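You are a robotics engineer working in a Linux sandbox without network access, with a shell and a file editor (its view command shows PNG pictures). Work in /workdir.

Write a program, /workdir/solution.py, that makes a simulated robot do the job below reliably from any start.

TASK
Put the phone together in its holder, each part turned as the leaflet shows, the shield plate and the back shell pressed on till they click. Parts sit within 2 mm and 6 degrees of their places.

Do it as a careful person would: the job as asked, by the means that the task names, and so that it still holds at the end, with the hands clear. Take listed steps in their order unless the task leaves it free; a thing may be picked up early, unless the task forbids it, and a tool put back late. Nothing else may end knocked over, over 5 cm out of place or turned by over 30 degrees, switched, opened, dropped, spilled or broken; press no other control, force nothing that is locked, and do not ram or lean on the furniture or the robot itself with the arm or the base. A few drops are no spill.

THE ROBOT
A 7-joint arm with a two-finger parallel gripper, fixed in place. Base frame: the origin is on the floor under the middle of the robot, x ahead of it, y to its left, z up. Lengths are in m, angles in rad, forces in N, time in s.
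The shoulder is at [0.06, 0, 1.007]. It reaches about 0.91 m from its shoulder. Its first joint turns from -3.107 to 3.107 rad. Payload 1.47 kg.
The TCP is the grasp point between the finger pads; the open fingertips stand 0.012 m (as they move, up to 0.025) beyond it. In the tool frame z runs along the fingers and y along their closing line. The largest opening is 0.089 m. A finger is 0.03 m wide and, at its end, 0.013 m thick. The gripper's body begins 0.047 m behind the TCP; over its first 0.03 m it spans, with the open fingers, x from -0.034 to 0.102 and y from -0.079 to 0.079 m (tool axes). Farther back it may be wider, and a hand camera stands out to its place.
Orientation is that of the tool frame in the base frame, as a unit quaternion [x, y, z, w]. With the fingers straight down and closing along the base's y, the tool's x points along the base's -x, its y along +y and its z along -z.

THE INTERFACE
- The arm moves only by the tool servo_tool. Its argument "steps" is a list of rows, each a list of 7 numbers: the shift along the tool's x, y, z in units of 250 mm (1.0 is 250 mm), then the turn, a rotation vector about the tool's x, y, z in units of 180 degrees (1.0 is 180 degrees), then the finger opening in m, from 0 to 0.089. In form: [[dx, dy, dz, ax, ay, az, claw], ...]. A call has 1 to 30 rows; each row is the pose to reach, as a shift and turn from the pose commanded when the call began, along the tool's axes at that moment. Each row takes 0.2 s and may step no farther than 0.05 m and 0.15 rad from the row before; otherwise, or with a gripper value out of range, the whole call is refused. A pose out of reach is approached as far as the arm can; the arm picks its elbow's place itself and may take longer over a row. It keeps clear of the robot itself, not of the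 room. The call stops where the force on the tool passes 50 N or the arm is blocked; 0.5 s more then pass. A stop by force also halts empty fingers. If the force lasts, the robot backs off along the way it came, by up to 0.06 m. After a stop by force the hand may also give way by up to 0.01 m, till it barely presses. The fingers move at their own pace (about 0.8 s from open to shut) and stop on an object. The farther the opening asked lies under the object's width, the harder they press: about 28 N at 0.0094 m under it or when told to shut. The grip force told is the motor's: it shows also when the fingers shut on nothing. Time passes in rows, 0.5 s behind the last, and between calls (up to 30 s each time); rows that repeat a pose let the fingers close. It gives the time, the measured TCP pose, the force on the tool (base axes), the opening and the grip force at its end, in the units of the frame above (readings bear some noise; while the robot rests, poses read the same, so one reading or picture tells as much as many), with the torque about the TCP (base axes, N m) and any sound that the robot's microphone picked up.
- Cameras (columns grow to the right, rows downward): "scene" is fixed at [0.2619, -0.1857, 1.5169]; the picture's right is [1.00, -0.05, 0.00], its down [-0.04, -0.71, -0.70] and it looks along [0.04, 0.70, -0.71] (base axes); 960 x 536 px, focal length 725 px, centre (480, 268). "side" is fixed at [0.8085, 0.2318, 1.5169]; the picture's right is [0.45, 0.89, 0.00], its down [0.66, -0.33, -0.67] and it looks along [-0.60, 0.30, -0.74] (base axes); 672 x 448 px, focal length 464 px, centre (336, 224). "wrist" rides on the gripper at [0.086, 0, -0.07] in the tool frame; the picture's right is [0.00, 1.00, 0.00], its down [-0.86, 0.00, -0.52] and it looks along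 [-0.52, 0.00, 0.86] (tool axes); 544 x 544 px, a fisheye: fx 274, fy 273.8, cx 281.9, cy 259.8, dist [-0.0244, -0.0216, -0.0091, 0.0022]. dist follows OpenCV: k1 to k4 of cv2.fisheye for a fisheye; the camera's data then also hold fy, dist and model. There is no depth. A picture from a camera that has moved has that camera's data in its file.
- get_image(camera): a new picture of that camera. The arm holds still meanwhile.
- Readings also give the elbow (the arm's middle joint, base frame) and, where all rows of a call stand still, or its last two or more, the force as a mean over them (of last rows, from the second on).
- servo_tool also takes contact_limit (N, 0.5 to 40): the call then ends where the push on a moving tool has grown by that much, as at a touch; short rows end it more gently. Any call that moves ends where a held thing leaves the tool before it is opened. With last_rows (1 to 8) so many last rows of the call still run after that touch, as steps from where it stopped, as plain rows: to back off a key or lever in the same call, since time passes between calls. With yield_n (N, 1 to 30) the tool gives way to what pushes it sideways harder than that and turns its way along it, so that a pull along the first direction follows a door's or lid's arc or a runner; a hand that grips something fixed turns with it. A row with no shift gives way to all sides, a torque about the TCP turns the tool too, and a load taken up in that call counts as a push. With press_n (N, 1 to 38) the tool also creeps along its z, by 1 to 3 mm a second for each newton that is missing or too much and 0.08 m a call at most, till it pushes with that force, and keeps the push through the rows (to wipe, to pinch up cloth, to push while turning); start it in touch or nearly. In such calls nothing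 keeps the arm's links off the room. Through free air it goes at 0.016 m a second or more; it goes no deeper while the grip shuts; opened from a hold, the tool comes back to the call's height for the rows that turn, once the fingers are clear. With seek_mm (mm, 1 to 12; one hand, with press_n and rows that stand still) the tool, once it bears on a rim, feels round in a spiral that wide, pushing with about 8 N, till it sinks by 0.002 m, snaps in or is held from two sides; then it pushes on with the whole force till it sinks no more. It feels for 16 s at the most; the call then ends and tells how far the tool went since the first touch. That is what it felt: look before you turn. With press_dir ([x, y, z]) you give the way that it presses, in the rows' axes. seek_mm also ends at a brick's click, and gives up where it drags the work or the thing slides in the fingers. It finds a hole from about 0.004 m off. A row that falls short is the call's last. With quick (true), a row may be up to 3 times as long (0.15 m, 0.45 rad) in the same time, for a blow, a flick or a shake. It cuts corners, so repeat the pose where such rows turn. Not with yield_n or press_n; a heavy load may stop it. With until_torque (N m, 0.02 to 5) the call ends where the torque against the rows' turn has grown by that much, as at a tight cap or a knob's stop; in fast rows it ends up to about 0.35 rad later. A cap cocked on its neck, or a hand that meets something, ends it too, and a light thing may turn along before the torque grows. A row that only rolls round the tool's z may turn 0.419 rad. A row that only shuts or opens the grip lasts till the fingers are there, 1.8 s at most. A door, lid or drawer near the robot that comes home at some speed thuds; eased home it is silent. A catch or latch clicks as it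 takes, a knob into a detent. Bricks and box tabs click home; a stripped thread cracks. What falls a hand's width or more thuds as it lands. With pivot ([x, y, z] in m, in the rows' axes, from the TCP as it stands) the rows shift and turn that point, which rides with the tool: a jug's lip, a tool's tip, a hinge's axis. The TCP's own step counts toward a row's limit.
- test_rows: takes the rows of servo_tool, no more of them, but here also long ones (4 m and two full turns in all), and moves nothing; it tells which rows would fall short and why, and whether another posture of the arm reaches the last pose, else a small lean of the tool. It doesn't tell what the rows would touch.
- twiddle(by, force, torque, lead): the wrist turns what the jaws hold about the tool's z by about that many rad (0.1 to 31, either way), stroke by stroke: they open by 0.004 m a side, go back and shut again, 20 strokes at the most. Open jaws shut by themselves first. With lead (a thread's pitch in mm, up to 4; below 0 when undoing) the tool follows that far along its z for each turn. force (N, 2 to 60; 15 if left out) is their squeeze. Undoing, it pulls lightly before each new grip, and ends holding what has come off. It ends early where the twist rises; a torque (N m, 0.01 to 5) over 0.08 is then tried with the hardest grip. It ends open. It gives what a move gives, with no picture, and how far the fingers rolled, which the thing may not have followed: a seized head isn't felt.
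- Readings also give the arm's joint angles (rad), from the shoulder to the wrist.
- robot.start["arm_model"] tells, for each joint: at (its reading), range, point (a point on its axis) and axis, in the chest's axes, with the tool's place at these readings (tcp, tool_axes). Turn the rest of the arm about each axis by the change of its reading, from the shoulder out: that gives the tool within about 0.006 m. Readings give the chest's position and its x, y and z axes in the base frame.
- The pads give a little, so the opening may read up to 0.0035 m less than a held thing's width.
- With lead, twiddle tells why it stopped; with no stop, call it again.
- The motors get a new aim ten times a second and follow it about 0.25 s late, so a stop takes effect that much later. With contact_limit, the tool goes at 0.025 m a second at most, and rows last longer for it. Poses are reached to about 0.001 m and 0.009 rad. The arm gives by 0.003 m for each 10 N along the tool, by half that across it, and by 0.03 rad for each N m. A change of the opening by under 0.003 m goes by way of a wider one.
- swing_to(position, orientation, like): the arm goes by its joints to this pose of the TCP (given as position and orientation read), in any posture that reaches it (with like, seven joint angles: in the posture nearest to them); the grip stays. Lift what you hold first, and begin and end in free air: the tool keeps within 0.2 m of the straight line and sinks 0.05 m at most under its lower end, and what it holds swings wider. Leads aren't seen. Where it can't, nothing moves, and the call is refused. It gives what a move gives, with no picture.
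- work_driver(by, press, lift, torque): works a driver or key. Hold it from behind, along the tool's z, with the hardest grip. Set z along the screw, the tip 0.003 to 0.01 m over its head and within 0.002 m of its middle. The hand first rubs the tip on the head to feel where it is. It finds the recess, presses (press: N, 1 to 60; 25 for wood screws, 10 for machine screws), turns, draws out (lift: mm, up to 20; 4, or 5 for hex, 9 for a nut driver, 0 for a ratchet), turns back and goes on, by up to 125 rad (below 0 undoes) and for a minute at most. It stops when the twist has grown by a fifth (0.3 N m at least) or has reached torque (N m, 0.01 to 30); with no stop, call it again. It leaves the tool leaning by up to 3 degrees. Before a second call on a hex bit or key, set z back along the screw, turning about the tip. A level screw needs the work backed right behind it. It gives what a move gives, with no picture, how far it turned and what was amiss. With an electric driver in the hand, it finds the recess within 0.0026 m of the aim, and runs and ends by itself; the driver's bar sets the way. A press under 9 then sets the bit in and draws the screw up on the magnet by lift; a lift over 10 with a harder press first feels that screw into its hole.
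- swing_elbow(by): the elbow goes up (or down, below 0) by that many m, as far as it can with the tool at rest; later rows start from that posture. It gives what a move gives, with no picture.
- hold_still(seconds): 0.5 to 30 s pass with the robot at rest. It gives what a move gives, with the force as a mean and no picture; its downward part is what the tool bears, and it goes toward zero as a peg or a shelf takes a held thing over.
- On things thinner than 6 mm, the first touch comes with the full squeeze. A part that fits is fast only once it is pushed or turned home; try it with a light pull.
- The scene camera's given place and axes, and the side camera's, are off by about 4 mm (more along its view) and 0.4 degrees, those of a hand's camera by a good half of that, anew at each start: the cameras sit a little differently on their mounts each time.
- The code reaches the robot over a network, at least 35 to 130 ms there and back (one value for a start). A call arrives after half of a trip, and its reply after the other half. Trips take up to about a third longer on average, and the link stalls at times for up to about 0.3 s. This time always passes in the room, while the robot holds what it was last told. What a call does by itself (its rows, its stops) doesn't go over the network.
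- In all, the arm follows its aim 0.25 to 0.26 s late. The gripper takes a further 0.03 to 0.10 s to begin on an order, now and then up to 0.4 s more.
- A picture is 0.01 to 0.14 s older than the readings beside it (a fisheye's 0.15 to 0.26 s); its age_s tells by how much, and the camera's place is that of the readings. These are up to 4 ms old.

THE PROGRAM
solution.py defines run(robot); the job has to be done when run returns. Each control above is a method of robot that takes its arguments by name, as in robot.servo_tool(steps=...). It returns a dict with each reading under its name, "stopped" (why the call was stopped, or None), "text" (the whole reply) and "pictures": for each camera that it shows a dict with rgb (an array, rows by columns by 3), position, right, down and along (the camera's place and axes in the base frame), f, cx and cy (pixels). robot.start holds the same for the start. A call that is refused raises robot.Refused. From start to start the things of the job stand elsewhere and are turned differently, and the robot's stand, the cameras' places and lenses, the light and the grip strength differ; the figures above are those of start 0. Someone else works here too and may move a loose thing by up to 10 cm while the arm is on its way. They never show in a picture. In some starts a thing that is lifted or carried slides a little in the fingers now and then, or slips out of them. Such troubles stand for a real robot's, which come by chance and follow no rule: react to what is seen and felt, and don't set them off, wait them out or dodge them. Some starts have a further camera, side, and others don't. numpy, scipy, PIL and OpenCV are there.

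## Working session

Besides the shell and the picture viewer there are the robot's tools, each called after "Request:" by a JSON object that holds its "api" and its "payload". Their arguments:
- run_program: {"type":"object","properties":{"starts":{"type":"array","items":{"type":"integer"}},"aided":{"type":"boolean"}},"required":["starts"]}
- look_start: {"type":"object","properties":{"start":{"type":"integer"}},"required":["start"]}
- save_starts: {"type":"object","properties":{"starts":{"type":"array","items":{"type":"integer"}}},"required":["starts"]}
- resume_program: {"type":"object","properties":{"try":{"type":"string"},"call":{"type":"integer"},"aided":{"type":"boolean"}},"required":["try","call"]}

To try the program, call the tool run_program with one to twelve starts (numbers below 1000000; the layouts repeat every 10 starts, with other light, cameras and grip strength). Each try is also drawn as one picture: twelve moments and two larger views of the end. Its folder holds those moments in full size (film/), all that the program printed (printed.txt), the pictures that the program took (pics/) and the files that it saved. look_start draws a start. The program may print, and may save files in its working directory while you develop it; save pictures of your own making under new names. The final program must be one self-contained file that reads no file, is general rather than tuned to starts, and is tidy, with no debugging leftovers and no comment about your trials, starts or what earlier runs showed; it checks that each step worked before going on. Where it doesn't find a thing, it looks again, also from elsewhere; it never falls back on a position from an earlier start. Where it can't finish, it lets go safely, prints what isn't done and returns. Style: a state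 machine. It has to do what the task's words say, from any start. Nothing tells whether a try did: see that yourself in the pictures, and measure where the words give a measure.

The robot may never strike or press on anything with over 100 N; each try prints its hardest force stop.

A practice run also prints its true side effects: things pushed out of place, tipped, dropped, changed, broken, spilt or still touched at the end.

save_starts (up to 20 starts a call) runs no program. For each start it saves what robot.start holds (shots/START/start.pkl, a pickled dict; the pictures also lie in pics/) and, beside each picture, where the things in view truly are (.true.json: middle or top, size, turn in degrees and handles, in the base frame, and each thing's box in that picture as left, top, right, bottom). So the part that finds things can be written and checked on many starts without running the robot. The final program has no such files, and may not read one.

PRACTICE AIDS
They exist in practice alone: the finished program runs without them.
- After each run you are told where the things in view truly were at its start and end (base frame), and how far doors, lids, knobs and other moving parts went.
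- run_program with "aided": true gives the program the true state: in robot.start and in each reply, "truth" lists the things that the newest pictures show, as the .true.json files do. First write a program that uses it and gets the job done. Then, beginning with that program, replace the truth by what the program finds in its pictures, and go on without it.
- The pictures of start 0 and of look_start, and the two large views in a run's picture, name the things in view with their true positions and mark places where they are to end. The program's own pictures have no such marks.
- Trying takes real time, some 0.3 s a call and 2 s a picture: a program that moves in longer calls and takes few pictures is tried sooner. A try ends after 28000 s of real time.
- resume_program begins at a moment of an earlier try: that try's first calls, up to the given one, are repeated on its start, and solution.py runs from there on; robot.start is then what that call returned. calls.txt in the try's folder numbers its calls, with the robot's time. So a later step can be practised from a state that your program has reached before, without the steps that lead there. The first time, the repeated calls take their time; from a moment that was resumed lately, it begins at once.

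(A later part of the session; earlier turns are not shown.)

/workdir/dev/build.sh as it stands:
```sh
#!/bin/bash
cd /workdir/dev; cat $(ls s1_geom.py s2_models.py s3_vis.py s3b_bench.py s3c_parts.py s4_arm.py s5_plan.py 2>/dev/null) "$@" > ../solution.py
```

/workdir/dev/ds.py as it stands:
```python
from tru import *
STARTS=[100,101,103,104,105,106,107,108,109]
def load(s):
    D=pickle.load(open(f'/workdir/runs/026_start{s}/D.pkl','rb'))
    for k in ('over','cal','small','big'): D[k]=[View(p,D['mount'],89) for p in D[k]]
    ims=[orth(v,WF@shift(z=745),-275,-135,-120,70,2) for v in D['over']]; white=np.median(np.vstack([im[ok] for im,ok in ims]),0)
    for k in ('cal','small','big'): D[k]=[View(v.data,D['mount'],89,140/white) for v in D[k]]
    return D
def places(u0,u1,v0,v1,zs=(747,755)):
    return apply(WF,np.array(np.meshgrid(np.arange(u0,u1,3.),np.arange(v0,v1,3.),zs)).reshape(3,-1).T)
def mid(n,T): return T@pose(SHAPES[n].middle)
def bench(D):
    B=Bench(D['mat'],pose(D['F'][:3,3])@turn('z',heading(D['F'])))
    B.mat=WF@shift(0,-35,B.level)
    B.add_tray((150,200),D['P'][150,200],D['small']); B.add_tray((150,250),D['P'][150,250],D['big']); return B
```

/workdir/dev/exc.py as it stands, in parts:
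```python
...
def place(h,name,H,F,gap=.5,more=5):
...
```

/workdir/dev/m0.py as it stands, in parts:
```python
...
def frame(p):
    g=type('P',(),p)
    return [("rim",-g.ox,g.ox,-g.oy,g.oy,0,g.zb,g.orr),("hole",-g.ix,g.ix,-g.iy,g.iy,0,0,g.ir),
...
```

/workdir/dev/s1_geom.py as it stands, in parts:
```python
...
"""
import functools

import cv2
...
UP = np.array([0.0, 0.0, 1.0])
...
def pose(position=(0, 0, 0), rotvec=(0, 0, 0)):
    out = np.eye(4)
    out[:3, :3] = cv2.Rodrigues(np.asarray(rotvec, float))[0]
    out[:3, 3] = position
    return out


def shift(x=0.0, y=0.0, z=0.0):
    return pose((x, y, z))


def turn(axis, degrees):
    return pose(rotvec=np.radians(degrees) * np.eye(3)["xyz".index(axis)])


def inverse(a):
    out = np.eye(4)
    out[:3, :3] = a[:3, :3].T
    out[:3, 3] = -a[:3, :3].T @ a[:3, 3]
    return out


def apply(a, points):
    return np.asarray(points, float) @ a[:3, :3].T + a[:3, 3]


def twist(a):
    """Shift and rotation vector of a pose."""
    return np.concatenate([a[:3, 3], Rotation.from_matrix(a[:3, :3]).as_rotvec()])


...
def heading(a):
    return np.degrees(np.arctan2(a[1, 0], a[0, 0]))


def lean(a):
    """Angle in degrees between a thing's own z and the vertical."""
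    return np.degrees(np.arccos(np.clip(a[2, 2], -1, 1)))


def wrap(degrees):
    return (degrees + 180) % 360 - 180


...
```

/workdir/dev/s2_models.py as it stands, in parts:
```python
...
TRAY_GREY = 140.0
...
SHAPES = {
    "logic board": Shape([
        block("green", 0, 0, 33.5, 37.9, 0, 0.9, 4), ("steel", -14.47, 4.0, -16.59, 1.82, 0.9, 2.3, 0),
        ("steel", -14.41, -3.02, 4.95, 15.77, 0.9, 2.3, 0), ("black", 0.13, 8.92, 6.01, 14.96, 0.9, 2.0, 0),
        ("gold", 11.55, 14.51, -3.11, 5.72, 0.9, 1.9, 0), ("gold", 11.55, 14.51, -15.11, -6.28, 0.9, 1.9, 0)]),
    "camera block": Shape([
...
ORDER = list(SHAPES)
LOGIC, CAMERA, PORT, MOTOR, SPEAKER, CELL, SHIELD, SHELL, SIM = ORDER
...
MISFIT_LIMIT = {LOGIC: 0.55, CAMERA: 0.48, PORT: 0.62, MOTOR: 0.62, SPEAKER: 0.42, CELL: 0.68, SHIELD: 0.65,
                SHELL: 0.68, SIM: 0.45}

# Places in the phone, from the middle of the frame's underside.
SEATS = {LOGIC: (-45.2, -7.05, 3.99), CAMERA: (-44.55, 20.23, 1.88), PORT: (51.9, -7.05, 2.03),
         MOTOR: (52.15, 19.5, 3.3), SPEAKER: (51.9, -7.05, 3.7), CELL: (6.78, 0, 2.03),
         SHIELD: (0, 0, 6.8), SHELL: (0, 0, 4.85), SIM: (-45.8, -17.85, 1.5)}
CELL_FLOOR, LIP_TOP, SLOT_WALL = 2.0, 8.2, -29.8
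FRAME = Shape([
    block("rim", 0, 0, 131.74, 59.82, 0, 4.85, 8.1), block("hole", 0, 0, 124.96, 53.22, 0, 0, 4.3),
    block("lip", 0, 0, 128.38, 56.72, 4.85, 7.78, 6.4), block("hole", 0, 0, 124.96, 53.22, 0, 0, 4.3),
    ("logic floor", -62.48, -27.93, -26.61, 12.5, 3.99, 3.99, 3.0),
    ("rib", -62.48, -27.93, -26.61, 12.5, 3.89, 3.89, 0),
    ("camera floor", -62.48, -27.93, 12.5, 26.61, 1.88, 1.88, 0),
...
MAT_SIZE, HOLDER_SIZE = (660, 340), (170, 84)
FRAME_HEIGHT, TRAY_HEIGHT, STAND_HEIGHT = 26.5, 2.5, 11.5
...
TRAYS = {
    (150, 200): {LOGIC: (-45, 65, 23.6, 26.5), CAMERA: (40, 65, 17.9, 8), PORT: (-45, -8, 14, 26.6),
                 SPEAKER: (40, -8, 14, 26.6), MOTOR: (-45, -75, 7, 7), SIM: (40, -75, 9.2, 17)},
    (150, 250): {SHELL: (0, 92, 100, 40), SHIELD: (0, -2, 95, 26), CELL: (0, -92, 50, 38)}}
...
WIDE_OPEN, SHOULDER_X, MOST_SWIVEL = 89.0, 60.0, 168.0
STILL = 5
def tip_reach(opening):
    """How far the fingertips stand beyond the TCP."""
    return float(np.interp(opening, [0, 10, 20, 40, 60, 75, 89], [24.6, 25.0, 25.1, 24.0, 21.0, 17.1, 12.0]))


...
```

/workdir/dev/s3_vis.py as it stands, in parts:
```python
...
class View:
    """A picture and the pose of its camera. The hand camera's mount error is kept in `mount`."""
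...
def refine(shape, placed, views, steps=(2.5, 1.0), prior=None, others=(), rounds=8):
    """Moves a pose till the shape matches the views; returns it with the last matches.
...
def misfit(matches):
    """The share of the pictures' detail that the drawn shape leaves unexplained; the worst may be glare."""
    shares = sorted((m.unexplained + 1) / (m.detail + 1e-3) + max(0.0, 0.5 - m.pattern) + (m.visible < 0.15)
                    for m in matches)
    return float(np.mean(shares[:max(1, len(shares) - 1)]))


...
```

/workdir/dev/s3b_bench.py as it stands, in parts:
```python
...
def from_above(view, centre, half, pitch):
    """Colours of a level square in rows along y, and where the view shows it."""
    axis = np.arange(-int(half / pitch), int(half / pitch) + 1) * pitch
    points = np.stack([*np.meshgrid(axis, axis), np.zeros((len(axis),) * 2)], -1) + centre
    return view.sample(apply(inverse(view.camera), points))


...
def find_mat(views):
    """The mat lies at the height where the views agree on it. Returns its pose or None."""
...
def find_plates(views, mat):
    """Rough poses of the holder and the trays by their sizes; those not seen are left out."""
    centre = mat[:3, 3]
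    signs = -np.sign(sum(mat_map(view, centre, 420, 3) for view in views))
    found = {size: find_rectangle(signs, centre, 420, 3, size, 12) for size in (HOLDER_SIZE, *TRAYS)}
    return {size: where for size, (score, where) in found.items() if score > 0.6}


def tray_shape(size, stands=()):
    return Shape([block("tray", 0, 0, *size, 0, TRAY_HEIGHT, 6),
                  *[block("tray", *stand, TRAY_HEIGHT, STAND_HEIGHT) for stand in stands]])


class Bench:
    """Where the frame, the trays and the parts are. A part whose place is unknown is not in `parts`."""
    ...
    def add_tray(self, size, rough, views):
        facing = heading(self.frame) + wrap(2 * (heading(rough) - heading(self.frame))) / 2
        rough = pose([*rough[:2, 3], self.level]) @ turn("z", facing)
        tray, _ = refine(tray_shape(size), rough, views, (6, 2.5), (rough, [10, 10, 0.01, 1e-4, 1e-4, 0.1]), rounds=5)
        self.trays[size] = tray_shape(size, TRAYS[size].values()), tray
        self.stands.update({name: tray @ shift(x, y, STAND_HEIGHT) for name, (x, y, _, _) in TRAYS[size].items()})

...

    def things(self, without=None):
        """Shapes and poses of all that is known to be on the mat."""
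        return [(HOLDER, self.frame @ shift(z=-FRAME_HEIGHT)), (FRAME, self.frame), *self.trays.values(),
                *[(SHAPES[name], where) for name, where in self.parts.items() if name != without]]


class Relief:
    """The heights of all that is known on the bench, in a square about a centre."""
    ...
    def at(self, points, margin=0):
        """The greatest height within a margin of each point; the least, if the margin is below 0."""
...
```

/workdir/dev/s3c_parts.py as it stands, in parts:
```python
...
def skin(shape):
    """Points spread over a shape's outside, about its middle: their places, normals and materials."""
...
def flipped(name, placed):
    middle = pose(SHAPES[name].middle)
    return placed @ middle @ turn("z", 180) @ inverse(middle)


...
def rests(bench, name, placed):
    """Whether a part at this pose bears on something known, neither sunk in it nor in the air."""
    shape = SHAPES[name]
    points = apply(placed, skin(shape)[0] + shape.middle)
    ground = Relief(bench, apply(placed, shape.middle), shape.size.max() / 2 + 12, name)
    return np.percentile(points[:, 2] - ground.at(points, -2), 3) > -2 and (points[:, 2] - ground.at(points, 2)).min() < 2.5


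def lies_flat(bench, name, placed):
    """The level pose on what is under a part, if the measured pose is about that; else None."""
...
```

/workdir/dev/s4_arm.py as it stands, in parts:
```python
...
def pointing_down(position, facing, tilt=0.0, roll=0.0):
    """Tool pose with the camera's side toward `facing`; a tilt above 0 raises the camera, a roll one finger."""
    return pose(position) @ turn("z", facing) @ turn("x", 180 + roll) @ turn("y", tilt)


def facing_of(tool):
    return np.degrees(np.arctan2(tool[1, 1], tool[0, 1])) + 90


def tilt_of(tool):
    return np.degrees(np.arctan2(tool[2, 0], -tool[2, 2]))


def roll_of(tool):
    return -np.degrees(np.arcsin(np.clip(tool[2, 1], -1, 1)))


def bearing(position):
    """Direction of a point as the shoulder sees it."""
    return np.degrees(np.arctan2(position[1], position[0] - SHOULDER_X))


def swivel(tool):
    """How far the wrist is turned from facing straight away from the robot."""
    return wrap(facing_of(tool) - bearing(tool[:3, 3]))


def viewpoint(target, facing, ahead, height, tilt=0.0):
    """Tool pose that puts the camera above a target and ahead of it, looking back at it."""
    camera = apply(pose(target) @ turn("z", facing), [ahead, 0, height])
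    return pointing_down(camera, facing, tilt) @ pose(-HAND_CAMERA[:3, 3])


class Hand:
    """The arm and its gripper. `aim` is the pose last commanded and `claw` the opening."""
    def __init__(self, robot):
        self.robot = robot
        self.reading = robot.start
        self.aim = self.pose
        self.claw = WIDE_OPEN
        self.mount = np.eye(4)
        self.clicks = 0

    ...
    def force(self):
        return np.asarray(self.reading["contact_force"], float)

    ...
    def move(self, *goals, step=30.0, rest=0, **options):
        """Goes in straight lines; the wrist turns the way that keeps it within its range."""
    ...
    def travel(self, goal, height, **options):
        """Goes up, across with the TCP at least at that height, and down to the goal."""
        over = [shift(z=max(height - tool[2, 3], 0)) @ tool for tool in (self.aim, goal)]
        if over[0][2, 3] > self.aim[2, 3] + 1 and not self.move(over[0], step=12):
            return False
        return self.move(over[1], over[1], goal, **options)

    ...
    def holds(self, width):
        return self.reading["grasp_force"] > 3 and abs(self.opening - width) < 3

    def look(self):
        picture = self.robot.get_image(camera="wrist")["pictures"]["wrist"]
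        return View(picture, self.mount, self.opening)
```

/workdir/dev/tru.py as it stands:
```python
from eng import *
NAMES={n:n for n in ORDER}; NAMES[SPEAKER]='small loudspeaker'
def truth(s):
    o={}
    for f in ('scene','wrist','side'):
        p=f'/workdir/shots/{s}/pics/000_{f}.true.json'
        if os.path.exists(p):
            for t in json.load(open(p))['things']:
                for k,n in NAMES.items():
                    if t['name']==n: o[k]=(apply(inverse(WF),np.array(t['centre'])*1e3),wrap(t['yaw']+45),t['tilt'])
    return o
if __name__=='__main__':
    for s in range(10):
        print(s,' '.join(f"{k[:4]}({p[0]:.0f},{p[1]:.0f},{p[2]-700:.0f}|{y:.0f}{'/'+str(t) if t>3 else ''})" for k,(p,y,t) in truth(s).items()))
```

```bash
cd /workdir/dev; cat > s5_plan.py <<'E'
# ---------------------------------------------------------------------------- planning grips

FINGER_HALF, FINGER_THICK = 15.0, 13.0
FULL_DEPTH, SURE_DEPTH, LEAST_DEPTH = 7.5, 6.5, 0.6
LOWEST_TILT, HIGHEST_TILT = -30.0, 65.0
SIM_AHEAD = 22.0
BODY = np.array(np.meshgrid(np.linspace(-36, 104, 11), np.linspace(-81, 81, 11), [-43])).reshape(3, -1).T


@dataclasses.dataclass
class Grip:
    """A way to take a part and where to put it. `held` is the part's pose in the tool's axes."""
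    tool: np.ndarray
    held: np.ndarray
    width: float
    opening: float
    depth: float
    cost: float
    target: np.ndarray = None


@functools.cache
def hand_points(shut, opened):
    """Points on the hand, in the tool's axes, as the fingers go from one opening to the other."""
    across = np.linspace(shut / 2, opened / 2 + FINGER_THICK, 9)
    x, y, z = np.meshgrid(np.linspace(-FINGER_HALF, FINGER_HALF, 13), [*across, *-across], [0, -5, -12, -24])
    outside = (z == 0) | (np.abs(x) == FINGER_HALF) | (np.abs(y) == across[-1])
    return np.vstack([np.column_stack([x[outside], y[outside], z[outside] + tip_reach(shut)]), BODY])


def clearance(ground, points, margin=1.0):
    return (points[..., 2] - ground.at(points, margin)).min(-1)


def roomy(bench, tool):
    """Whether the wrist can take this pose, with the hand over the mat or just beyond it."""
    slant = abs(tilt_of(tool)) + abs(roll_of(tool))
    spread = np.abs(apply(inverse(bench.mat) @ tool, BODY)[:, :2]).max(0)
    return (abs(swivel(tool)) <= (MOST_SWIVEL if slant < 36 else 100) and tilt_of(tool) > LOWEST_TILT - 1
            and (spread < np.divide(MAT_SIZE, 2) + (90, 40)).all())


def squared(bench, name, placed):
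    """The ways to name a part's axes: a round part has several, with its y level."""
    if name != MOTOR:
        return [placed]
    if lean(placed) < 1:
        return [pose(placed[:3, 3]) @ turn("z", heading(bench.frame) + spin) for spin in (0, 30, 60)]
    return [placed @ turn("z", np.degrees(np.arctan2(placed[2, 1], placed[2, 0])))]


def grips(bench, name, placed, quarters=range(4), offsets=None):
    """All the ways to close the fingers on two sides of a part, each as deep as there is room."""
    shape = SHAPES[name]
    middle = apply(placed, shape.middle)
    ground = Relief(bench, middle, 150, name)
    stand = min(bench.stands.values(), key=lambda top: np.linalg.norm(top[:3, 3] - middle))[:3, 3]
    on_stand = lean(placed) < 1 and abs(placed[2, 3] - stand[2]) < 1
    for part, quarter in itertools.product(squared(bench, name, placed), quarters):
        square = part @ turn("z", 90 * quarter) @ turn("x", 180)
        width, length = shape.size[1 - quarter % 2], shape.size[quarter % 2]
        reach = FINGER_HALF + length / 2 - 3
        aheads = np.arange(-(reach // 2), reach // 2 + 1) * 2.0 if offsets is None else np.array(offsets)
        aheads = aheads[np.abs(aheads) < 30]
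        for tilt in [0] if lean(placed) < 1 else np.arange(LOWEST_TILT, 41, 5 if lean(placed) < 100 else 30):
            tool = pointing_down(middle, facing_of(square), tilt, roll_of(square))
            if width > WIDE_OPEN - 10 or abs(roll_of(square)) > 30 or not roomy(bench, tool):
                continue
            edges = apply(inverse(tool) @ part, skin(shape)[0] + shape.middle)
            sides = [edges[sign * edges[:, 1] > width / 2 - 4] for sign in (-1, 1)]
            for aside, gap in itertools.product({0.0, on_stand * (stand - middle) @ tool[:3, 1]}, (3.5, 1.5)):
                opening = width + 2 * (abs(aside) + gap)
                if opening > WIDE_OPEN:
                    continue
                advances = np.arange(-6, shape.size[2] / 2 + FULL_DEPTH + 0.1, 0.5) - tip_reach(width)
                shifts = np.stack(np.broadcast_arrays(-aheads[:, None], aside, advances), -1)
                points = apply(tool, hand_points(width, round(opening, 1)))
                room = clearance(ground, points + (shifts @ tool[:3, :3].T)[:, :, None])
                for ahead, ways, rooms in zip(aheads, shifts, room):
                    last = np.argmax(np.append(rooms, -1) < 0) - 1
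                    way = ways[last] + min(rooms[last], 0.5) * UP
                    pinched = [side[(np.abs(side[:, 0] + ahead) < FINGER_HALF)
                                    & (side[:, 2] - way[2] < tip_reach(width))] for side in sides]
                    if last < 0 or min(map(len, pinched)) < 3:
                        continue
                    depth = tip_reach(width) + way[2] - max(side[:, 2].min() for side in pinched)
                    cover = min(np.ptp(side[:, 0]) for side in pinched)
                    cost = (6 * max(0, 2.4 - depth) + 0.6 * max(0, FULL_DEPTH + 0.8 - depth) + 0.4 * max(0, 8 - cover)
                            + 0.06 * abs(ahead) + 0.3 * max(0, abs(ahead) - 10) + 0.15 * abs(aside) + 2 / gap
                            + 0.015 * abs(tilt) + 0.02 * width + (swivel(tool) / 170) ** 4)
                    if depth >= LEAST_DEPTH:
                        held = inverse(tool @ pose(way * [1, 0, 1])) @ part
                        yield Grip(tool @ pose(way), held, width, opening, depth, cost)


def release_pose(ground, name, grip, target, gap=0.5):
    """The lowest tool pose that has the held part over a target, as level as the wrist allows."""
    shape = SHAPES[name]
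    square = target @ inverse(grip.held)
    tool = pointing_down([0, 0, 0], facing_of(square), np.clip(tilt_of(square), LOWEST_TILT, HIGHEST_TILT))
    tool[:3, 3] = apply(target, shape.middle) - apply(tool @ grip.held, shape.middle)
    part = apply(tool @ grip.held, skin(shape)[0] + shape.middle)
    room = min(clearance(ground, apply(tool, hand_points(grip.width, grip.width + 6))), clearance(ground, part, 0))
    return shift(z=gap - room) @ tool


def best_grip(bench, name, ways, targets, most_lean, most_drop):
    """The cheapest of these grips that also brings the part down on one of the targets."""
    best, least = None, np.inf
    ways = sorted(ways, key=lambda way: way.cost)
    for target in targets:
        ground = Relief(bench, target[:3, 3], 150, name)
        for way in itertools.takewhile(lambda way: way.cost < least, ways):
            tool = release_pose(ground, name, way, target)
            let_go = tool @ way.held
            drop = apply(let_go, SHAPES[name].corners)[:, 2].min() - target[2, 3]
            cost = (way.cost + 0.4 * min(drop, most_drop - 5) + 0.1 * lean(let_go) + 0.01 * abs(tilt_of(tool))
                    + (swivel(tool) / 170) ** 4)
            if cost < least and lean(let_go) <= most_lean and drop <= most_drop and roomy(bench, tool):
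                best, least = dataclasses.replace(way, target=target), cost
    return best


def seat_grips(bench, name, placed):
    """Grips that suit the seat; the sim carrier is held by its head, nose first."""
    return grips(bench, name, placed, [1], [SIM_AHEAD]) if name == SIM else grips(bench, name, placed)


def free_stand(bench, name):
    """A pose on a free stand, the part's own if possible, in which the fingers can reach well down its sides."""
    own = bench.stands[name]
    for stand in sorted(bench.stands.values(), key=lambda top: np.linalg.norm(top - own)):
        for placed in (stand, stand @ turn("z", 90)):
            outline = apply(placed, skin(SHAPES[name])[0] + SHAPES[name].middle) * [1, 1, 0] + stand[2, 3] * UP
            if (clearance(Relief(bench, stand[:3, 3], 80, name), outline, 3) > -0.3
                    and any(way.depth > SURE_DEPTH for way in seat_grips(bench, name, placed))):
                return placed
    return None


def free_spot(bench, name, near):
    """A level place on a tray or the mat, close by and as far as need be from any edge or thing."""
    ground = Relief(bench, near, 130, name, 2.0)
    points = ground.points
    even = (ground.at(points, 2) - ground.at(points, -2) < 0.2) & (ground.heights < bench.level + 3)
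    even &= (np.abs(apply(inverse(bench.mat), points)[..., :2]) < np.divide(MAT_SIZE, 2) - 20).all(-1)
    room = 2.0 * cv2.distanceTransform(np.pad(even, 1).astype(np.uint8), cv2.DIST_L2, 5)[1:-1, 1:-1]
    worth = np.minimum(room, SHAPES[name].size.max() / 2 + 22) - 0.06 * np.linalg.norm(points - near, axis=-1)
    return pose(points.reshape(-1, 3)[np.argmax(worth)]) @ turn("z", heading(bench.frame))


def plan_grip(bench, name, failed=()):
    """The next move with a part: to its seat if it can be held well, else to a stand, else onto its back."""
    def untried(ways):
        return [way for way in ways if all(np.abs(way.tool - tool)[:3, :3].max() > 0.15 for tool in failed)]

    placed, seat = bench.parts[name], [bench.seat(name)]
    near = name != SIM and bench.in_frame(placed)
    direct = untried(seat_grips(bench, name, placed)) if lean(placed) < (30 if near else 1) else []
    grip = best_grip(bench, name, [way for way in direct if near or way.depth > SURE_DEPTH], seat, 3, 20)
    if grip is None:
        ways, stand = untried(grips(bench, name, placed)), free_stand(bench, name)
        if stand is not None and lean(placed) < 60:
            grip = best_grip(bench, name, ways, [stand], 3, 6)
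        if grip is None and lean(placed) < 1:
            grip = best_grip(bench, name, direct, seat, 3, 20)
        if grip is None:
            spot = free_spot(bench, name, placed[:3, 3])
            grip = best_grip(bench, name, ways, [spot @ turn("z", a) for a in (0, 60, -60, 120, -120, 180)], 100, 30)
    return grip


E
python3 - <<'E'
p='s1_geom.py'; s=open(p).read()
s=s.replace("import functools\n","import collections\nimport dataclasses\nimport functools\nimport itertools\n"); open(p,'w').write(s)
p='s3b_bench.py'; s=open(p).read()
s=s.replace('''    def things(self''','''    def in_frame(self, placed):
        x, y, z = apply(inverse(self.frame), placed[:3, 3])
        return abs(x) < FRAME.high[0] and abs(y) < FRAME.high[1] and z > -2

    def things(self'''); open(p,'w').write(s)
E
cat > t16.py <<'E'
from ds import *
for s in map(int,sys.argv[1:]):
    D=load(s); B=bench(D); B.parts=pickle.load(open(f'/workdir/runs/026_start{s}/parts.pkl','rb')); print(s)
    for n in ORDER:
        L=lies_flat(B,n,B.parts[n]); B.parts[n]=B.parts[n] if L is None else L
        if n==CAMERA and B.parts[n][:3,0]@B.frame[:3,0]<0: B.parts[n]=flipped(n,B.parts[n])
    for n in ORDER:
        o=''
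        for k in range(4):
            t=time.time(); g=plan_grip(B,n)
            if g is None: o+=' NONE'; break
            r=release_pose(Relief(B,g.target[:3,3],150,n),n,g,g.target); lg=r@g.held; seat=np.allclose(g.target,B.seat(n))
            o+=f' [f{wrap(facing_of(g.tool)+45):.0f} t{tilt_of(g.tool):.0f} r{roll_of(g.tool):.0f} a{apply(g.held,SHAPES[n].middle)[0]:.0f} d{g.depth:.1f} o{g.opening-g.width:.0f}'+('' if seat else f' >{wp(g.target)} t{tilt_of(r):.0f} l{lean(lg):.0f} dr{apply(lg,SHAPES[n].corners)[:,2].min()-g.target[2,3]:.1f}')+f' {time.time()-t:.0f}s]'
            B.parts[n]=g.target
            if seat: break
        if k or 'NONE' in o or s==100: print('  ',n[:4],o)
E
export OMP_NUM_THREADS=1 OPENBLAS_NUM_THREADS=1; (python3 t16.py 100 101 103 104 105 > /tmp/a.txt 2>&1 &  python3 t16.py 106 107 108 109 > /tmp/b.txt 2>&1; wait); cat /tmp/a.txt /tmp/b.txt
```

```text
100
   logi  [f177 t10 r1 a0 d9.0 o7 >(-250.6,39.3,53.5|0/0) t-15 l0 dr0.5 5s] [f90 t0 r0 a0 d9.7 o7 1s]
   came  [f-90 t-10 r-1 a-10 d7.2 o7 >(-205.3,20.9,44.5|-120/0) t65 l16 dr1.6 5s] [f60 t0 r-0 a0 d5.2 o7 >(-165.6,39.4,53.5|0/0) t0 l0 dr0.5 1s] [f-180 t0 r-0 a0 d13.1 o7 1s]
   port  [f-169 t0 r-0 a0 d8.4 o7 1s]
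   coin  [f120 t0 r-0 a0 d3.5 o7 >(-250.5,-100.7,53.5|0/0) t0 l0 dr0.5 2s] [f150 t0 r-0 a0 d11.2 o7 2s]
   loud  [f159 t-5 r0 a-6 d10.5 o7 >(-165.5,-33.6,53.5|0/0) t32 l0 dr0.5 2s] [f90 t0 r0 a0 d10.2 o7 1s]
   pouc  [f90 t0 r-0 a0 d11.9 o7 1s]
   shie  [f-179 t0 r-0 a0 d8.9 o7 1s]
   back  [f180 t0 r-0 a0 d11.7 o7 1s]
   sim   [f92 t0 r-0 a16 d2.0 o7 >(-165.5,-100.6,53.5|0/0) t0 l0 dr-0.1 1s] [f90 t0 r0 a22 d10.3 o7 0s]
101
   came  [f-178 t0 r-0 a0 d5.2 o7 >(-165.9,40.1,53.4|0/0) t0 l0 dr0.5 1s] [f-180 t0 r-0 a0 d13.1 o7 1s]
   coin  [f120 t0 r-0 a0 d3.5 o7 >(-249.9,-100.6,53.4|0/0) t0 l0 dr0.5 2s] [f150 t0 r-0 a0 d11.2 o7 2s]
   sim   [f10 t-5 r-3 a-2 d6.5 o7 >(-164.9,-99.9,53.4|0/0) t33 l0 dr-0.1 2s] [f90 t0 r0 a22 d10.3 o7 0s]
103
   logi  [f162 t5 r-0 a0 d8.8 o7 >(-250.7,39.5,53.6|0/0) t-15 l0 dr0.5 5s] [f90 t0 r-0 a0 d9.7 o7 1s]
   came  [f86 t0 r-0 a0 d5.2 o7 >(-165.7,39.9,53.6|0/0) t0 l0 dr0.5 1s] [f-180 t0 r-0 a0 d13.1 o7 1s]
   coin  [f90 t0 r-0 a-2 d3.5 o7 >(-250.1,-100.5,53.6|0/0) t0 l0 dr0.5 2s] [f150 t0 r-0 a-0 d11.2 o7 2s]
   loud  [f-142 t0 r-0 a-0 d11.9 o7 >(-165.4,-33.1,53.6|0/0) t35 l0 dr3.9 3s] [f90 t0 r-0 a-0 d10.2 o7 1s]
104
   came  [f169 t0 r-0 a0 d5.2 o7 >(-165.0,-99.9,53.4|-0/0) t-0 l0 dr0.5 3s] [f90 t0 r-0 a0 d13.1 o7 1s]
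   coin  [f-97 t0 r-0 a-14 d10.0 o7 >(-198.5,24.2,44.4|-60/0) t65 l2 dr1.6 3s] [f120 t0 r-0 a0 d3.5 o7 >(-250.0,-99.8,53.4|-0/0) t0 l0 dr0.5 2s] [f150 t0 r-0 a0 d11.2 o7 2s]
   loud  [f178 t0 r0 a-8 d11.0 o7 >(-165.0,-32.9,53.4|-0/0) t30 l0 dr0.5 4s] [f90 t0 r-0 a0 d10.2 o7 1s]
   sim   [f86 t0 r-0 a0 d2.0 o7 >(-165.0,-99.9,53.4|-0/0) t0 l0 dr-0.1 1s] [f90 t0 r-0 a22 d10.3 o7 0s]
105
   logi  [f-179 t10 r-1 a-0 d10.2 o7 >(-250.9,39.3,53.6|0/0) t-18 l0 dr0.7 5s] [f90 t0 r-0 a-0 d9.7 o7 1s]
   came  [f-174 t0 r-0 a0 d5.2 o7 >(-165.9,39.7,53.6|0/0) t-0 l0 dr0.5 1s] [f-180 t0 r-0 a-0 d13.1 o7 1s]
   coin  [f120 t0 r-0 a0 d3.5 o7 >(-250.2,-100.7,53.6|0/0) t0 l0 dr0.5 2s] [f150 t0 r-0 a-0 d11.2 o7 2s]
   loud  [f-180 t-5 r0 a-2 d9.5 o7 >(-165.5,-33.3,53.6|0/0) t27 l0 dr0.5 3s] [f90 t0 r-0 a-0 d10.2 o7 1s]
106
   came  [f-170 t0 r-0 a0 d5.2 o7 >(-165.3,-33.3,53.6|0/0) t-0 l0 dr0.5 1s] [f90 t0 r-0 a0 d13.1 o7 1s]
   loud  [f-176 t0 r0 a-2 d9.9 o7 >(-165.3,-33.3,53.6|0/0) t27 l0 dr0.7 4s] [f90 t0 r-0 a-0 d10.2 o7 1s]
   sim   [f83 t0 r-0 a0 d2.0 o7 >(-165.0,-100.3,53.6|0/0) t0 l0 dr-0.1 1s] [f90 t0 r-0 a22 d10.3 o7 0s]
107
   came  [f-176 t0 r-0 a0 d5.2 o7 >(-165.1,39.2,53.5|0/0) t-0 l0 dr0.5 1s] [f-180 t0 r-0 a-0 d13.1 o7 1s]
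   coin  [f-120 t0 r-0 a8 d3.5 o7 >(-249.9,-100.9,53.5|0/0) t-0 l0 dr0.5 2s] [f150 t0 r-0 a-0 d11.2 o7 2s]
   sim   [f72 t0 r-0 a0 d2.0 o7 >(-164.9,-100.8,53.5|0/0) t0 l0 dr-0.1 1s] [f90 t0 r-0 a22 d10.3 o7 0s]
108
   came  [f158 t0 r-0 a0 d5.2 o7 >(-165.6,39.3,53.5|0/0) t-0 l0 dr0.5 1s] [f-180 t0 r0 a0 d13.1 o7 1s]
   coin  [f-180 t0 r-0 a0 d3.5 o7 >(-250.2,-100.9,53.5|0/0) t-0 l0 dr0.5 2s] [f150 t0 r-0 a-0 d11.2 o7 2s]
   sim   [f-162 t0 r-0 a-8 d1.2 o7 >(-165.2,-100.7,53.5|0/0) t-0 l0 dr-0.1 1s] [f90 t0 r-0 a22 d10.3 o7 0s]
109
   logi  [f-179 t0 r-0 a2 d9.3 o7 >(-250.5,39.4,53.6|0/0) t-17 l0 dr0.5 6s] [f90 t0 r0 a0 d9.7 o7 1s]
   came  [f88 t0 r-0 a-8 d5.2 o7 >(-165.5,39.7,53.6|0/0) t0 l0 dr0.5 1s] [f-180 t0 r-0 a0 d13.1 o7 1s]
   coin  [f120 t0 r-0 a0 d3.5 o7 >(-250.1,-100.6,53.6|0/0) t0 l0 dr0.5 2s] [f150 t0 r-0 a0 d11.2 o7 2s]
   sim   [f111 t0 r-0 a0 d2.0 o7 >(-165.1,-100.3,53.6|0/0) t0 l0 dr-0.1 1s] [f90 t0 r0 a22 d10.3 o7 0s]
```

```bash
cd /workdir/dev; python3 - <<'E'
p='s5_plan.py'; s=open(p).read()
s=s.replace("    for part, quarter in itertools.product(squared(bench, name, placed), quarters):","    for (rank, part), quarter in itertools.product(enumerate(squared(bench, name, placed)), quarters):")
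s=s.replace("+ 0.015 * abs(tilt) + 0.02 * width + (swivel(tool) / 170) ** 4)","+ 0.015 * abs(tilt) + 0.02 * width + (swivel(tool) / 170) ** 4 + 0.4 * (rank > 0))")
open(p,'w').write(s)
p='s4_arm.py'; s=open(p).read()
s=s.replace("        self.mount = np.eye(4)\n","        self.mount, self.gain = np.eye(4), 1.0\n")
s=s.replace("return View(picture, self.mount, self.opening)","return View(picture, self.mount, self.opening, self.gain)")
open(p,'w').write(s)
E
cat > s6_main.py <<'E'
# ---------------------------------------------------------------------------- the job

OVERVIEWS = [(70, 40, 330, 15), (160, 70, 300, 15), (-20, 40, 330, 15), (-110, 40, 330, 15)]
FRAME_VIEWS = [(150, 90, 90, -20), (150, 10, 120, 0), (75, 50, 120, 0), (70, 0, 150, 30), (-15, 10, 120, 0),
               (-15, 70, 120, 0), (-90, 50, 120, 0)]
TRAY_VIEWS = {(150, 200): [(side, 50, 150) for side in (-135, -45, 45, 135)],
              (150, 250): [(side, 60, 170) for side in (100, 10, -80)]}
MOST_VISITS = {"find_bench": 3, "calibrate": 3, "search": 8, "inspect": 40, "press": 4, "push_home": 3}


class Assembly:
    """The state machine: each state is a method that does one step and returns the next state."""

    def __init__(self, robot):
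        self.hand = Hand(robot)
        self.left = list(ORDER)
        self.visits = collections.Counter()
        self.wide_views = [View(robot.start["pictures"]["scene"]),
                           View(robot.start["pictures"]["wrist"], opening=self.hand.opening)]
        self.cruise = self.hand.pose[2, 3]
        self.mat = self.plates = self.bench = self.grip = self.expected = None
        self.failed = []

    @property
    def name(self):
        return self.left[0] if self.left else None

    @property
    def shape(self):
        return SHAPES[self.name]

    def run(self):
        state = self.find_bench
        while state is not None:
            key = state.__name__, self.name
            self.visits[key] += 1
            if self.visits[key] > MOST_VISITS.get(key[0], 16):
                state = self.finish
            state = state()

    # ------------------------------------------------------------------------ looking

    def look_at(self, target, side, ahead, height, tilt=0.0):
        """A picture from one side of a target; `side` is the wrist's swivel."""
        self.hand.claw = WIDE_OPEN
        self.hand.travel(viewpoint(target, bearing(target) + side, ahead, height, tilt), self.cruise, rest=STILL)
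        return self.hand.look()

    def look_round(self, target, count, ahead=55, height=110):
        """Pictures from sides that lie well apart; they are other sides each time."""
        height = max(height, self.bench.frame[2, 3] + 103 - target[2])
        sides = [side for side in range(-150, 151, 10)
                 if roomy(self.bench, viewpoint(target, bearing(target) + side, ahead, height))] or [0]
        wanted = swivel(self.hand.aim) + 40 * (self.visits["search", self.name] % 3)
        chosen = [min(sides, key=lambda side: abs(side - wanted))]
        while len(chosen) < count:
            chosen.append(max(sides, key=lambda side: min(130, *(abs(wrap(side - other)) for other in chosen))
                              - 0.1 * abs(side - chosen[-1])))
        return [self.look_at(target, side, ahead, height) for side in sorted(chosen, reverse=chosen[0] > chosen[-1])]

    def record(self, name, placed, expected):
        """Notes where a part lies. The camera block looks the same both ways, so it is named as expected."""
        if name == CAMERA and placed[:3, 0] @ expected[:3, 0] < 0:
            placed = flipped(name, placed)
        level = None if self.bench.in_frame(placed) else lies_flat(self.bench, name, placed)
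        self.bench.parts[name] = placed if level is None else level

    # ------------------------------------------------------------------------ finding the work

    def find_bench(self):
        """Finds the mat in the wide views, and the holder and the trays on it."""
        self.mat = find_mat(self.wide_views)
        if self.mat is None:
            for side in (120, 40, -40, -120):
                here = self.hand.aim[:3, 3]
                self.hand.move(pointing_down(here, bearing(here) + side, 30), rest=STILL)
                self.wide_views.append(self.hand.look())
            return self.find_bench
        centre = self.mat[:3, 3]
        for where in OVERVIEWS[:2 * self.visits["find_bench", self.name]]:
            self.wide_views.append(self.look_at(centre, *where))
            self.cruise = centre[2] + 80
        self.plates = find_plates(self.wide_views[2:], self.mat)
        if len(self.plates) < 1 + len(TRAYS):
            return self.find_bench
        samples = [from_above(view, self.plates[size][:3, 3], 50, 2) for view in self.wide_views[2:] for size in TRAYS]
        self.hand.gain = TRAY_GREY / np.median(np.vstack([rgb[clear] for rgb, clear in samples]), 0)
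        return self.calibrate

    def calibrate(self):
        """Measures the phone's frame, and with it how the hand camera sits on its mount."""
        rough = self.plates[HOLDER_SIZE] @ shift(z=FRAME_HEIGHT)
        more = 12 * (self.visits["calibrate", self.name] - 1)
        views = [self.look_at(rough[:3, 3], side - more, ahead, height + more, tilt)
                 for side, ahead, height, tilt in FRAME_VIEWS]
        both = [refine(FRAME, guess, views[1::2], (8, 4, 2), (guess, [10, 10, 5, 1e-4, 1e-4, 0.1]))
                for guess in (rough, rough @ turn("z", 180))]
        frame = min(both, key=lambda found: misfit(found[1]))[0]
        frame, mount, matches = calibrate(FRAME, frame, views)
        if misfit(matches) > FRAME_MISFIT_LIMIT:
            return self.calibrate
        self.hand.mount = mount
        self.bench = Bench(self.mat, pose(frame[:3, 3]) @ turn("z", heading(frame)))
        self.cruise = frame[2, 3] + 48
        return self.survey

    def survey(self):
        """Measures the trays and looks for every part on them."""
        for size, wheres in TRAY_VIEWS.items():
            centre = self.plates[size][:3, 3]
            views = [self.look_at(centre, *where) for where in wheres]
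            self.bench.add_tray(size, self.plates[size], views)
            for name in TRAYS[size]:
                placed = locate(self.bench, name, views, centre, 130)
                if placed is not None:
                    self.record(name, placed, self.bench.stands[name])
        return self.next_part

    def next_part(self):
        if not self.left:
            return self.finish
        self.failed = []
        self.expected = self.bench.parts.get(self.name, self.bench.stands[self.name])
        return self.inspect

    def inspect(self):
        """Measures the part where it is expected, and decides what it needs."""
        bench, name = self.bench, self.name
        centre = apply(self.expected, self.shape.middle)
        views = self.look_round(centre, 2 if lean(self.expected) < 5 else 3)
        placed, left = fit(bench, name, self.expected, views)
        if left > MISFIT_LIMIT[name] or not rests(bench, name, placed):
            placed = locate(bench, name, views, centre, 45)
        if placed is None:
            bench.parts.pop(name, None)
            return self.search
        self.record(name, placed, self.expected)
        self.expected = bench.parts[name]
        if not seated(bench, name):
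            return self.pick
        return self.press if name in (SHIELD, SHELL) else self.part_done

    def search(self):
        """Looks for a part that isn't where it should be: round about first, then all over the mat."""
        bench = self.bench
        places = [self.expected, bench.stands[self.name], bench.frame,
                  *[bench.mat @ shift(x, y) for x, y in ((-220, -60), (-220, 60), (0, -80), (220, -60), (220, 60))]]
        centre = np.array([*places[(self.visits["search", self.name] - 1) % len(places)][:2, 3], bench.level])
        placed = locate(bench, self.name, self.look_round(centre, 4, 50, 160), centre, 125)
        if placed is None:
            return self.search
        self.record(self.name, placed, self.expected)
        self.expected = bench.parts[self.name]
        return self.inspect

    # ------------------------------------------------------------------------ moving a part

    def pick(self):
        """Takes the part, after a last look from above the grip."""
        bench, hand, name = self.bench, self.hand, self.name
        grip = plan_grip(bench, name, self.failed)
        if grip is None:
            return self.finish
        hand.claw = WIDE_OPEN
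        hand.travel(shift(z=30) @ grip.tool, self.cruise, rest=STILL)
        planned = bench.parts[name]
        spread = [4, 4, 0.05, 0.002, 0.002, 0.2] if lean(planned) < 1 else [0.5, 0.5, 0.5, 0.02, 0.02, 0.02]
        placed, left = fit(bench, name, planned, [hand.look()], spread)
        moved = np.linalg.norm((placed - planned)[:3, 3])
        if moved > 1.5 or left > MISFIT_LIMIT[name] + 0.4:
            return self.inspect

        hand.claw = grip.opening
        down = (hand.move(grip.tool @ shift(z=-18), step=8, rest=1, contact_limit=8)
                and hand.move(grip.tool @ shift(z=-2.5), step=3, contact_limit=6)
                and hand.move(grip.tool, step=1, rest=1))
        if down:
            hand.settle(grip.tool, 0.6, 0.3, 8)
            if grip.depth < 4:
                hand.push(-UP, 2.0, 1)
            hand.grip(grip.width - (8 if grip.depth > SURE_DEPTH else 3), 4)
        if not down or not hand.holds(grip.width):
            self.failed.append(grip.tool)
            return self.back_off
        self.grip = grip
        grip.held = (inverse(hand.pose) @ grip.tool @ grip.held)
        grip.held = shift(y=-apply(grip.held, self.shape.middle)[1]) @ grip.held
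        if not bench.in_frame(grip.target):
            return self.set_down
        self.measure_held(hand.look(), [2, 2, 0.1, 0.01, 0.01, 0.1])
        return self.insert if name == SIM else self.lay_in

    def measure_held(self, view, spread):
        placed, left = fit(self.bench, self.name, self.hand.pose @ self.grip.held, [view], spread, coarse=True)
        self.grip.held = inverse(self.hand.pose) @ placed
        return left

    def carry(self, goal):
        """Takes the held part to a pose, just clear of all on the way; returns whether it is still held."""
        hand, grip = self.hand, self.grip
        way = np.linspace(hand.aim[:3, 3], goal[:3, 3], 40)
        reach = round(max(self.shape.size.max() / 2, grip.width / 2 + FINGER_THICK) + 25)
        ground = Relief(self.bench, way.mean(0), np.linalg.norm(way[0] - way[-1]) / 2 + reach, self.name, 2.0)
        lowest = np.vstack([hand_points(grip.width, grip.width), apply(grip.held, self.shape.corners)])
        hang = -min((lowest @ tool[2, :3]).min() for tool in (hand.aim, goal))
        self.bench.parts.pop(self.name, None)
        arrived = hand.travel(goal, ground.at(way, reach).max() + hang + 5, rest=STILL)
        self.expected = hand.pose @ grip.held
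        return arrived and hand.holds(grip.width)

    def let_go(self):
        """Opens the fingers a little and draws them back."""
        hand = self.hand
        hand.grip(max(hand.opening, self.grip.width) + 5, 2)
        hand.move(hand.aim @ shift(z=-14), step=5)
        self.grip = None

    def back_off(self):
        """After a grip that failed: frees the fingers and looks again."""
        hand = self.hand
        hand.grip(max(hand.claw, hand.opening + 6), 2)
        hand.move(hand.aim @ shift(z=-20), step=5)
        self.grip = None
        return self.inspect

    def lost(self):
        """The part has left the fingers: it should lie under them."""
        print(f"The {self.name} slipped out of the fingers.")
        self.grip = None
        middle = apply(self.expected, self.shape.middle)
        below = Relief(self.bench, middle, 3, self.name).heights.max()
        self.expected = pose([*middle[:2], below]) @ turn("z", heading(self.expected))
        self.hand.move(shift(z=15) @ self.hand.aim, step=8)
        return self.inspect

    def set_down(self):
        """Puts the part on a stand, or on a free spot, to take it anew."""
        hand, grip = self.hand, self.grip
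        goal = release_pose(Relief(self.bench, grip.target[:3, 3], 150, self.name), self.name, grip, grip.target)
        if not self.carry(shift(z=7) @ goal):
            return self.lost
        if hand.move(goal, step=1.5, contact_limit=3):
            hand.settle(goal, 0.6, 0.6, 6)
        self.let_go()
        self.expected, self.failed = grip.target, []
        return self.inspect

    def lay_in(self):
        """Brings the part over its seat, measures both once more, and lets it go."""
        bench, hand, grip, name = self.bench, self.hand, self.grip, self.name
        ground = Relief(bench, grip.target[:3, 3], 150, name)
        if not self.carry(shift(z=3) @ release_pose(ground, name, grip, grip.target, 0.9)):
            return self.lost
        view = hand.look()
        self.measure_held(view, [0.15, 0.15, 4, 0.03, 0.03, 0.05])
        frame, _ = refine(FRAME, bench.frame, [view], (1.0,), (bench.frame, [0.2, 0.2, 0.1, 0.001, 0.001, 0.002]),
                          [(self.shape, hand.pose @ grip.held), *bench.things()[2:]])
        goal = release_pose(ground, name, grip, frame @ shift(*SEATS[name]), 0.9)
        hand.move(goal, step=1)
        hand.settle(goal, 0.2, 0.45)
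        self.let_go()
        self.expected, self.failed = grip.target, []
        return self.inspect

    def press(self):
        """Presses the plate or the shell on with shut fingers till it clicks."""
        hand, seat = self.hand, self.bench.seat(self.name)
        top = self.shape.size[2] + tip_reach(0)
        hand.claw, clicks = 0.0, hand.clicks
        above = pointing_down(apply(seat, [0, 0, top + 5]), heading(seat) + 180)
        hand.travel(shift(z=10) @ above, self.cruise)
        hand.move(above, step=3)
        hand.push(-UP, 14, 16)
        hand.move(above, step=5)
        if hand.clicks == clicks:
            return self.inspect
        self.bench.parts[self.name] = seat
        return self.part_done

    # ------------------------------------------------------------------------ the sim carrier

    def nose(self):
        """The middle of the held carrier's front edge, in the frame's axes."""
        return apply(inverse(self.bench.frame) @ self.hand.pose @ self.grip.held, SIM_NOSE)

    def nose_at(self, y, z):
        """The tool pose that holds the carrier level, with its nose at this place before the slot."""
        return self.bench.frame @ pose(np.array([SEATS[SIM][0], y, z]) - SIM_NOSE) @ inverse(self.grip.held)

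    def insert(self):
        """Slides the carrier half way into its slot, and feels that the slot bears it."""
        hand, axes = self.hand, self.bench.frame[:3, :3]
        slot = SEATS[SIM][2] + SIM_NOSE[2]
        if not self.carry(self.nose_at(SLOT_WALL - 8, slot + 14)):
            return self.lost
        hand.move(self.nose_at(SLOT_WALL - 4, slot), step=4, rest=STILL)
        self.measure_held(hand.look(), [0.15, 0.15, 4, 0.05, 0.02, 0.05])
        for height in slot + np.array([0, 0.9, -0.6, 0.3, 1.8, -1.2]):
            hand.move(self.nose_at(SLOT_WALL - 2.5, height), step=2)
            hand.settle(self.nose_at(SLOT_WALL - 1.2, height), 0.35, 0.3, 25)
            before = hand.aim
            hand.send([pose(3.5 * axes[:, 1]) @ before])
            if self.nose()[1] > SLOT_WALL + 1.5 and hand.force @ axes[:, 1] > -2 and self.slide_in(height):
                self.let_go()
                return self.push_home
            hand.move(before, step=3)
            if not hand.holds(self.grip.width):
                self.expected = hand.pose @ self.grip.held
                return self.lost
        self.grip.target = self.bench.stands[SIM]
        return self.set_down

    def slide_in(self, height):
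        hand, axes = self.hand, self.bench.frame[:3, :3]
        for _ in range(12):
            error = np.array([SEATS[SIM][0], SIM_LET_GO, height]) - self.nose()
            if error[1] < 0.5 or hand.force @ axes[:, 1] < -5:
                break
            hand.send([pose(axes @ [error[0] / 2, min(error[1], 2), error[2] / 2]) @ hand.aim])
        if self.nose()[1] < SIM_LET_GO - 3:
            return False
        level, lifts = hand.aim, []
        for drop in (0, 1.2, 2.4):
            hand.send([shift(z=-drop) @ level] * 5)
            lifts.append(hand.force[2])
            if lifts[-1] - lifts[0] > 1.3:
                break
        hand.send([level] * 2)
        return lifts[-1] - lifts[0] > 1.3

    def push_home(self):
        """Pushes the carrier's head with the shut fingers till it stops at the frame."""
        hand, frame = self.hand, self.bench.frame

        def front_at(y):
            return pointing_down(apply(frame, [SEATS[SIM][0], y - FINGER_HALF, tip_reach(0) - 1.5]), heading(frame) + 90)

        hand.move(shift(z=15) @ front_at(SIM_LET_GO - 33), step=4)
        hand.grip(0, 2)
        hand.move(front_at(SIM_LET_GO - 33), step=4)
        hand.settle(front_at(SIM_LET_GO - 30), 0.6, 0.5, 6)
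        hand.push(frame[:3, 1], 5 * self.visits["push_home", SIM], 30)
        front = apply(inverse(frame) @ hand.pose, [FINGER_HALF, 0, tip_reach(0)])[1]
        hand.move(front_at(front - 10), shift(z=25) @ front_at(front - 10), step=5)
        if abs(front - (SEATS[SIM][1] + SHAPES[SIM].low[1])) < 0.9:
            return self.part_done
        self.expected = frame @ shift(SEATS[SIM][0], front - SHAPES[SIM].low[1], SEATS[SIM][2])
        return self.push_home if front < SLOT_WALL - 2 else self.search

    # ------------------------------------------------------------------------ ending

    def part_done(self):
        print(f"The {self.name} is in its place.")
        self.left.pop(0)
        return self.next_part

    def finish(self):
        """Puts down what is held, takes the hand clear and tells what isn't done."""
        hand = self.hand
        hand.travel(shift(z=max(0, self.cruise + 120 - hand.aim[2, 3])) @ hand.aim, self.cruise)
        print("Not done: " + ", ".join(self.left) + "." if self.left else "The phone is put together.")


def run(robot):
    Assembly(robot).run()
E
python3 - <<'E'
p='s2_models.py'; s=open(p).read()
s=s.replace("CELL_FLOOR, LIP_TOP, SLOT_WALL = 2.0, 8.2, -29.8\n","SLOT_WALL, SIM_LET_GO, SIM_NOSE = -29.8, -16.5, np.array([0, 13.49, 0.6])\n")
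s=s.replace("                SHELL: 0.68, SIM: 0.45}\n","                SHELL: 0.68, SIM: 0.45}\nFRAME_MISFIT_LIMIT = 0.6\n")
open(p,'w').write(s)
p='s3c_parts.py'; s=open(p).read()
s=s.rstrip()+'''


def seat_error(bench, name):
    """How far a part is from its seat: sideways, in degrees of turn, and upward at its highest corner."""
    shape, off = SHAPES[name], inverse(bench.seat(name)) @ bench.parts[name]
    turned = 0.0 if name == MOTOR else wrap(2 * heading(off)) / 2 if name == CAMERA else heading(off)
    rim = skin(shape)[0] + shape.middle
    return np.linalg.norm(apply(off, shape.middle)[:2] - shape.middle[:2]), turned, (apply(off, rim) - rim)[:, 2].max()


def seated(bench, name):
    sideways, turned, high = seat_error(bench, name)
    return name != SIM and sideways < 1.3 and abs(turned) < 3.5 and high < (3.5 if name in (SHIELD, SHELL) else 1.5)


'''
open(p,'w').write(s)
E
cat > s7_dev.py <<'E'


# ---- DEV ONLY
import pickle,time,traceback
np.set_printoptions(precision=2,suppress=True,linewidth=170)
WF=pose((283,467,0))@turn('z',-45)
def wp(T): p=apply(inverse(WF),T[:3,3]); return f'({p[0]:.1f},{p[1]:.1f},{p[2]-700:.1f}|{wrap(heading(T)+45):.0f}/{lean(T):.0f})'
def rel(A,B): return twist(inverse(A)@B)*[1,1,1,57.3,57.3,57.3]
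LOG=open('log.txt','w'); _print=print; CALLS=[0]; PICS=[0]
def log(*a): _print(*a,file=LOG,flush=True)
def print(*a): log('>>',*a)
_fit,_locate,_plan,_seated=fit,locate,plan_grip,seated; DEPTH=[0]
def fit(bench,name,guess,views,spread=None,coarse=True):
    r=_fit(bench,name,guess,views,spread,coarse)
    if not DEPTH[0]: log('    fit',len(views),wp(r[0]),f'q{r[1]:.2f}',rel(guess,r[0]))
    return r
def locate(bench,name,*a):
    DEPTH[0]+=1; r=_locate(bench,name,*a); DEPTH[0]-=1; log('    locate',name,r if r is None else wp(r)); return r
def plan_grip(bench,name,*a):
    g=_plan(bench,name,*a)
    log('    plan',g and f'f{wrap(facing_of(g.tool)+45):.0f} t{tilt_of(g.tool):.0f} r{roll_of(g.tool):.0f} a{apply(g.held,SHAPES[name].middle)[0]:.0f} d{g.depth:.1f} o{g.opening-g.width:.0f} > {wp(g.target)}'); return g
def seated(bench,name):
    r=_seated(bench,name)
    if bench.in_frame(bench.parts[name]): log('    SEAT',name,r,np.array(seat_error(bench,name)),rel(bench.seat(name),bench.parts[name]))
    return r
_send,_look,_grip,_settle,_push=Hand.send,Hand.look,Hand.grip,Hand.settle,Hand.push
def send(h,path,**o):
    c=h.clicks; r=_send(h,path,**o)
    if not r: log('    STOP',h.reading['stopped'],wp(h.pose),h.force)
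    elif np.abs(h.force).max()>12: log('    FORCE',h.force,wp(h.pose))
    if h.reading.get('heard'): log('    heard',h.reading.get('heard'),round(h.tip_height,1),h.force)
    return r
def look(h):
    v=_look(h); PICS[0]+=1; pickle.dump((v.data,v.mount,h.opening,h.gain,h.pose),open(f'v{PICS[0]:03d}.pkl','wb')); return v
def grip(h,claw,rest=1):
    r=_grip(h,claw,rest); log(f'    grip {claw:.1f} -> {h.opening:.1f} {h.reading["grasp_force"]}N tip {h.tip_height:.1f}',h.force); return r
def settle(h,goal,*a):
    t=h.reading['clock']; r=_settle(h,goal,*a); log('    settle',r,rel(goal,h.pose),h.force,f'{h.reading["clock"]-t:.0f}s'); return r
def push(h,*a):
    r=_push(h,*a); log('    push',r,wp(h.pose),round(h.tip_height,1),h.force); return r
Hand.send,Hand.look,Hand.grip,Hand.settle,Hand.push=send,look,grip,settle,push
class Counting:
    def __init__(s,r): s.r=r; s.start=r.start; s.Refused=r.Refused
    def __getattr__(s,k):
        CALLS[0]+=1; return getattr(s.r,k)
def snapshot(A,state):
    d={k:v for k,v in A.__dict__.items() if k not in('hand','wide_views','bench','grip')}
    d['bench']=A.bench and {k:({z:t[1] for z,t in v.items()} if k=='trays' else v) for k,v in A.bench.__dict__.items()}
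    d['grip']=A.grip and dict(A.grip.__dict__); d['hand']={k:v for k,v in A.hand.__dict__.items() if k not in('robot','reading')}; d['state']=state
    pickle.dump(d,open(f's{CALLS[0]:04d}_{state}.pkl','wb'))
def restore(A,path):
    d=pickle.load(open(path,'rb')); b,g,h,state=[d.pop(k) for k in('bench','grip','hand','state')]; A.__dict__.update(d); A.hand.__dict__.update(h)
    if b: A.bench=Bench.__new__(Bench); A.bench.__dict__.update(b); A.bench.trays={z:(tray_shape(z,TRAYS[z].values()),t) for z,t in b['trays'].items()}
    A.grip=g and Grip(**g); return getattr(A,state)
TRACE=[]
def traced(A,k):
    f=getattr(Assembly,k)
    def g():
        log(f'{k} {A.name} call {CALLS[0]} pic {PICS[0]+1} t{A.hand.reading["clock"]:.0f}'); snapshot(A,k)
        if k=='next_part': TRACE.append('|'+str(A.name)[:3]+':')
        elif k!='part_done': TRACE.append({'inspect':'i','pick':'p','set_down':'s','lay_in':'l'}.get(k,'<'+k+'>'))
        return f(A)
    g.__name__=k; return g
RESUME=None
def run(robot):
    robot=Counting(robot)
    if RESUME: robot.start=dict(robot.start,pictures={c:robot.r.get_image(camera=c)['pictures'][c] for c in('scene','wrist')})
    A=Assembly(robot)
    for k in STATES: setattr(A,k,traced(A,k))
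    if RESUME: A.find_bench=restore(A,RESUME)
    if 'hook' in globals(): hook(A)
    try: A.run()
    except Exception: _print(traceback.format_exc()[-700:]); log(traceback.format_exc())
    _print(''.join(TRACE),'LEFT' if A.left else 'OK',A.left[:1],f'cpu {time.process_time():.0f}')
STATES=[k for k in 'find_bench calibrate survey next_part inspect search pick back_off lost set_down lay_in press insert push_home part_done finish nudge drag review recover'.split() if hasattr(Assembly,k)]
E
./build.sh s6_main.py s7_dev.py; cd ..; python3 -c "import solution"; rm -f log.txt
```

```text
(no output)
```

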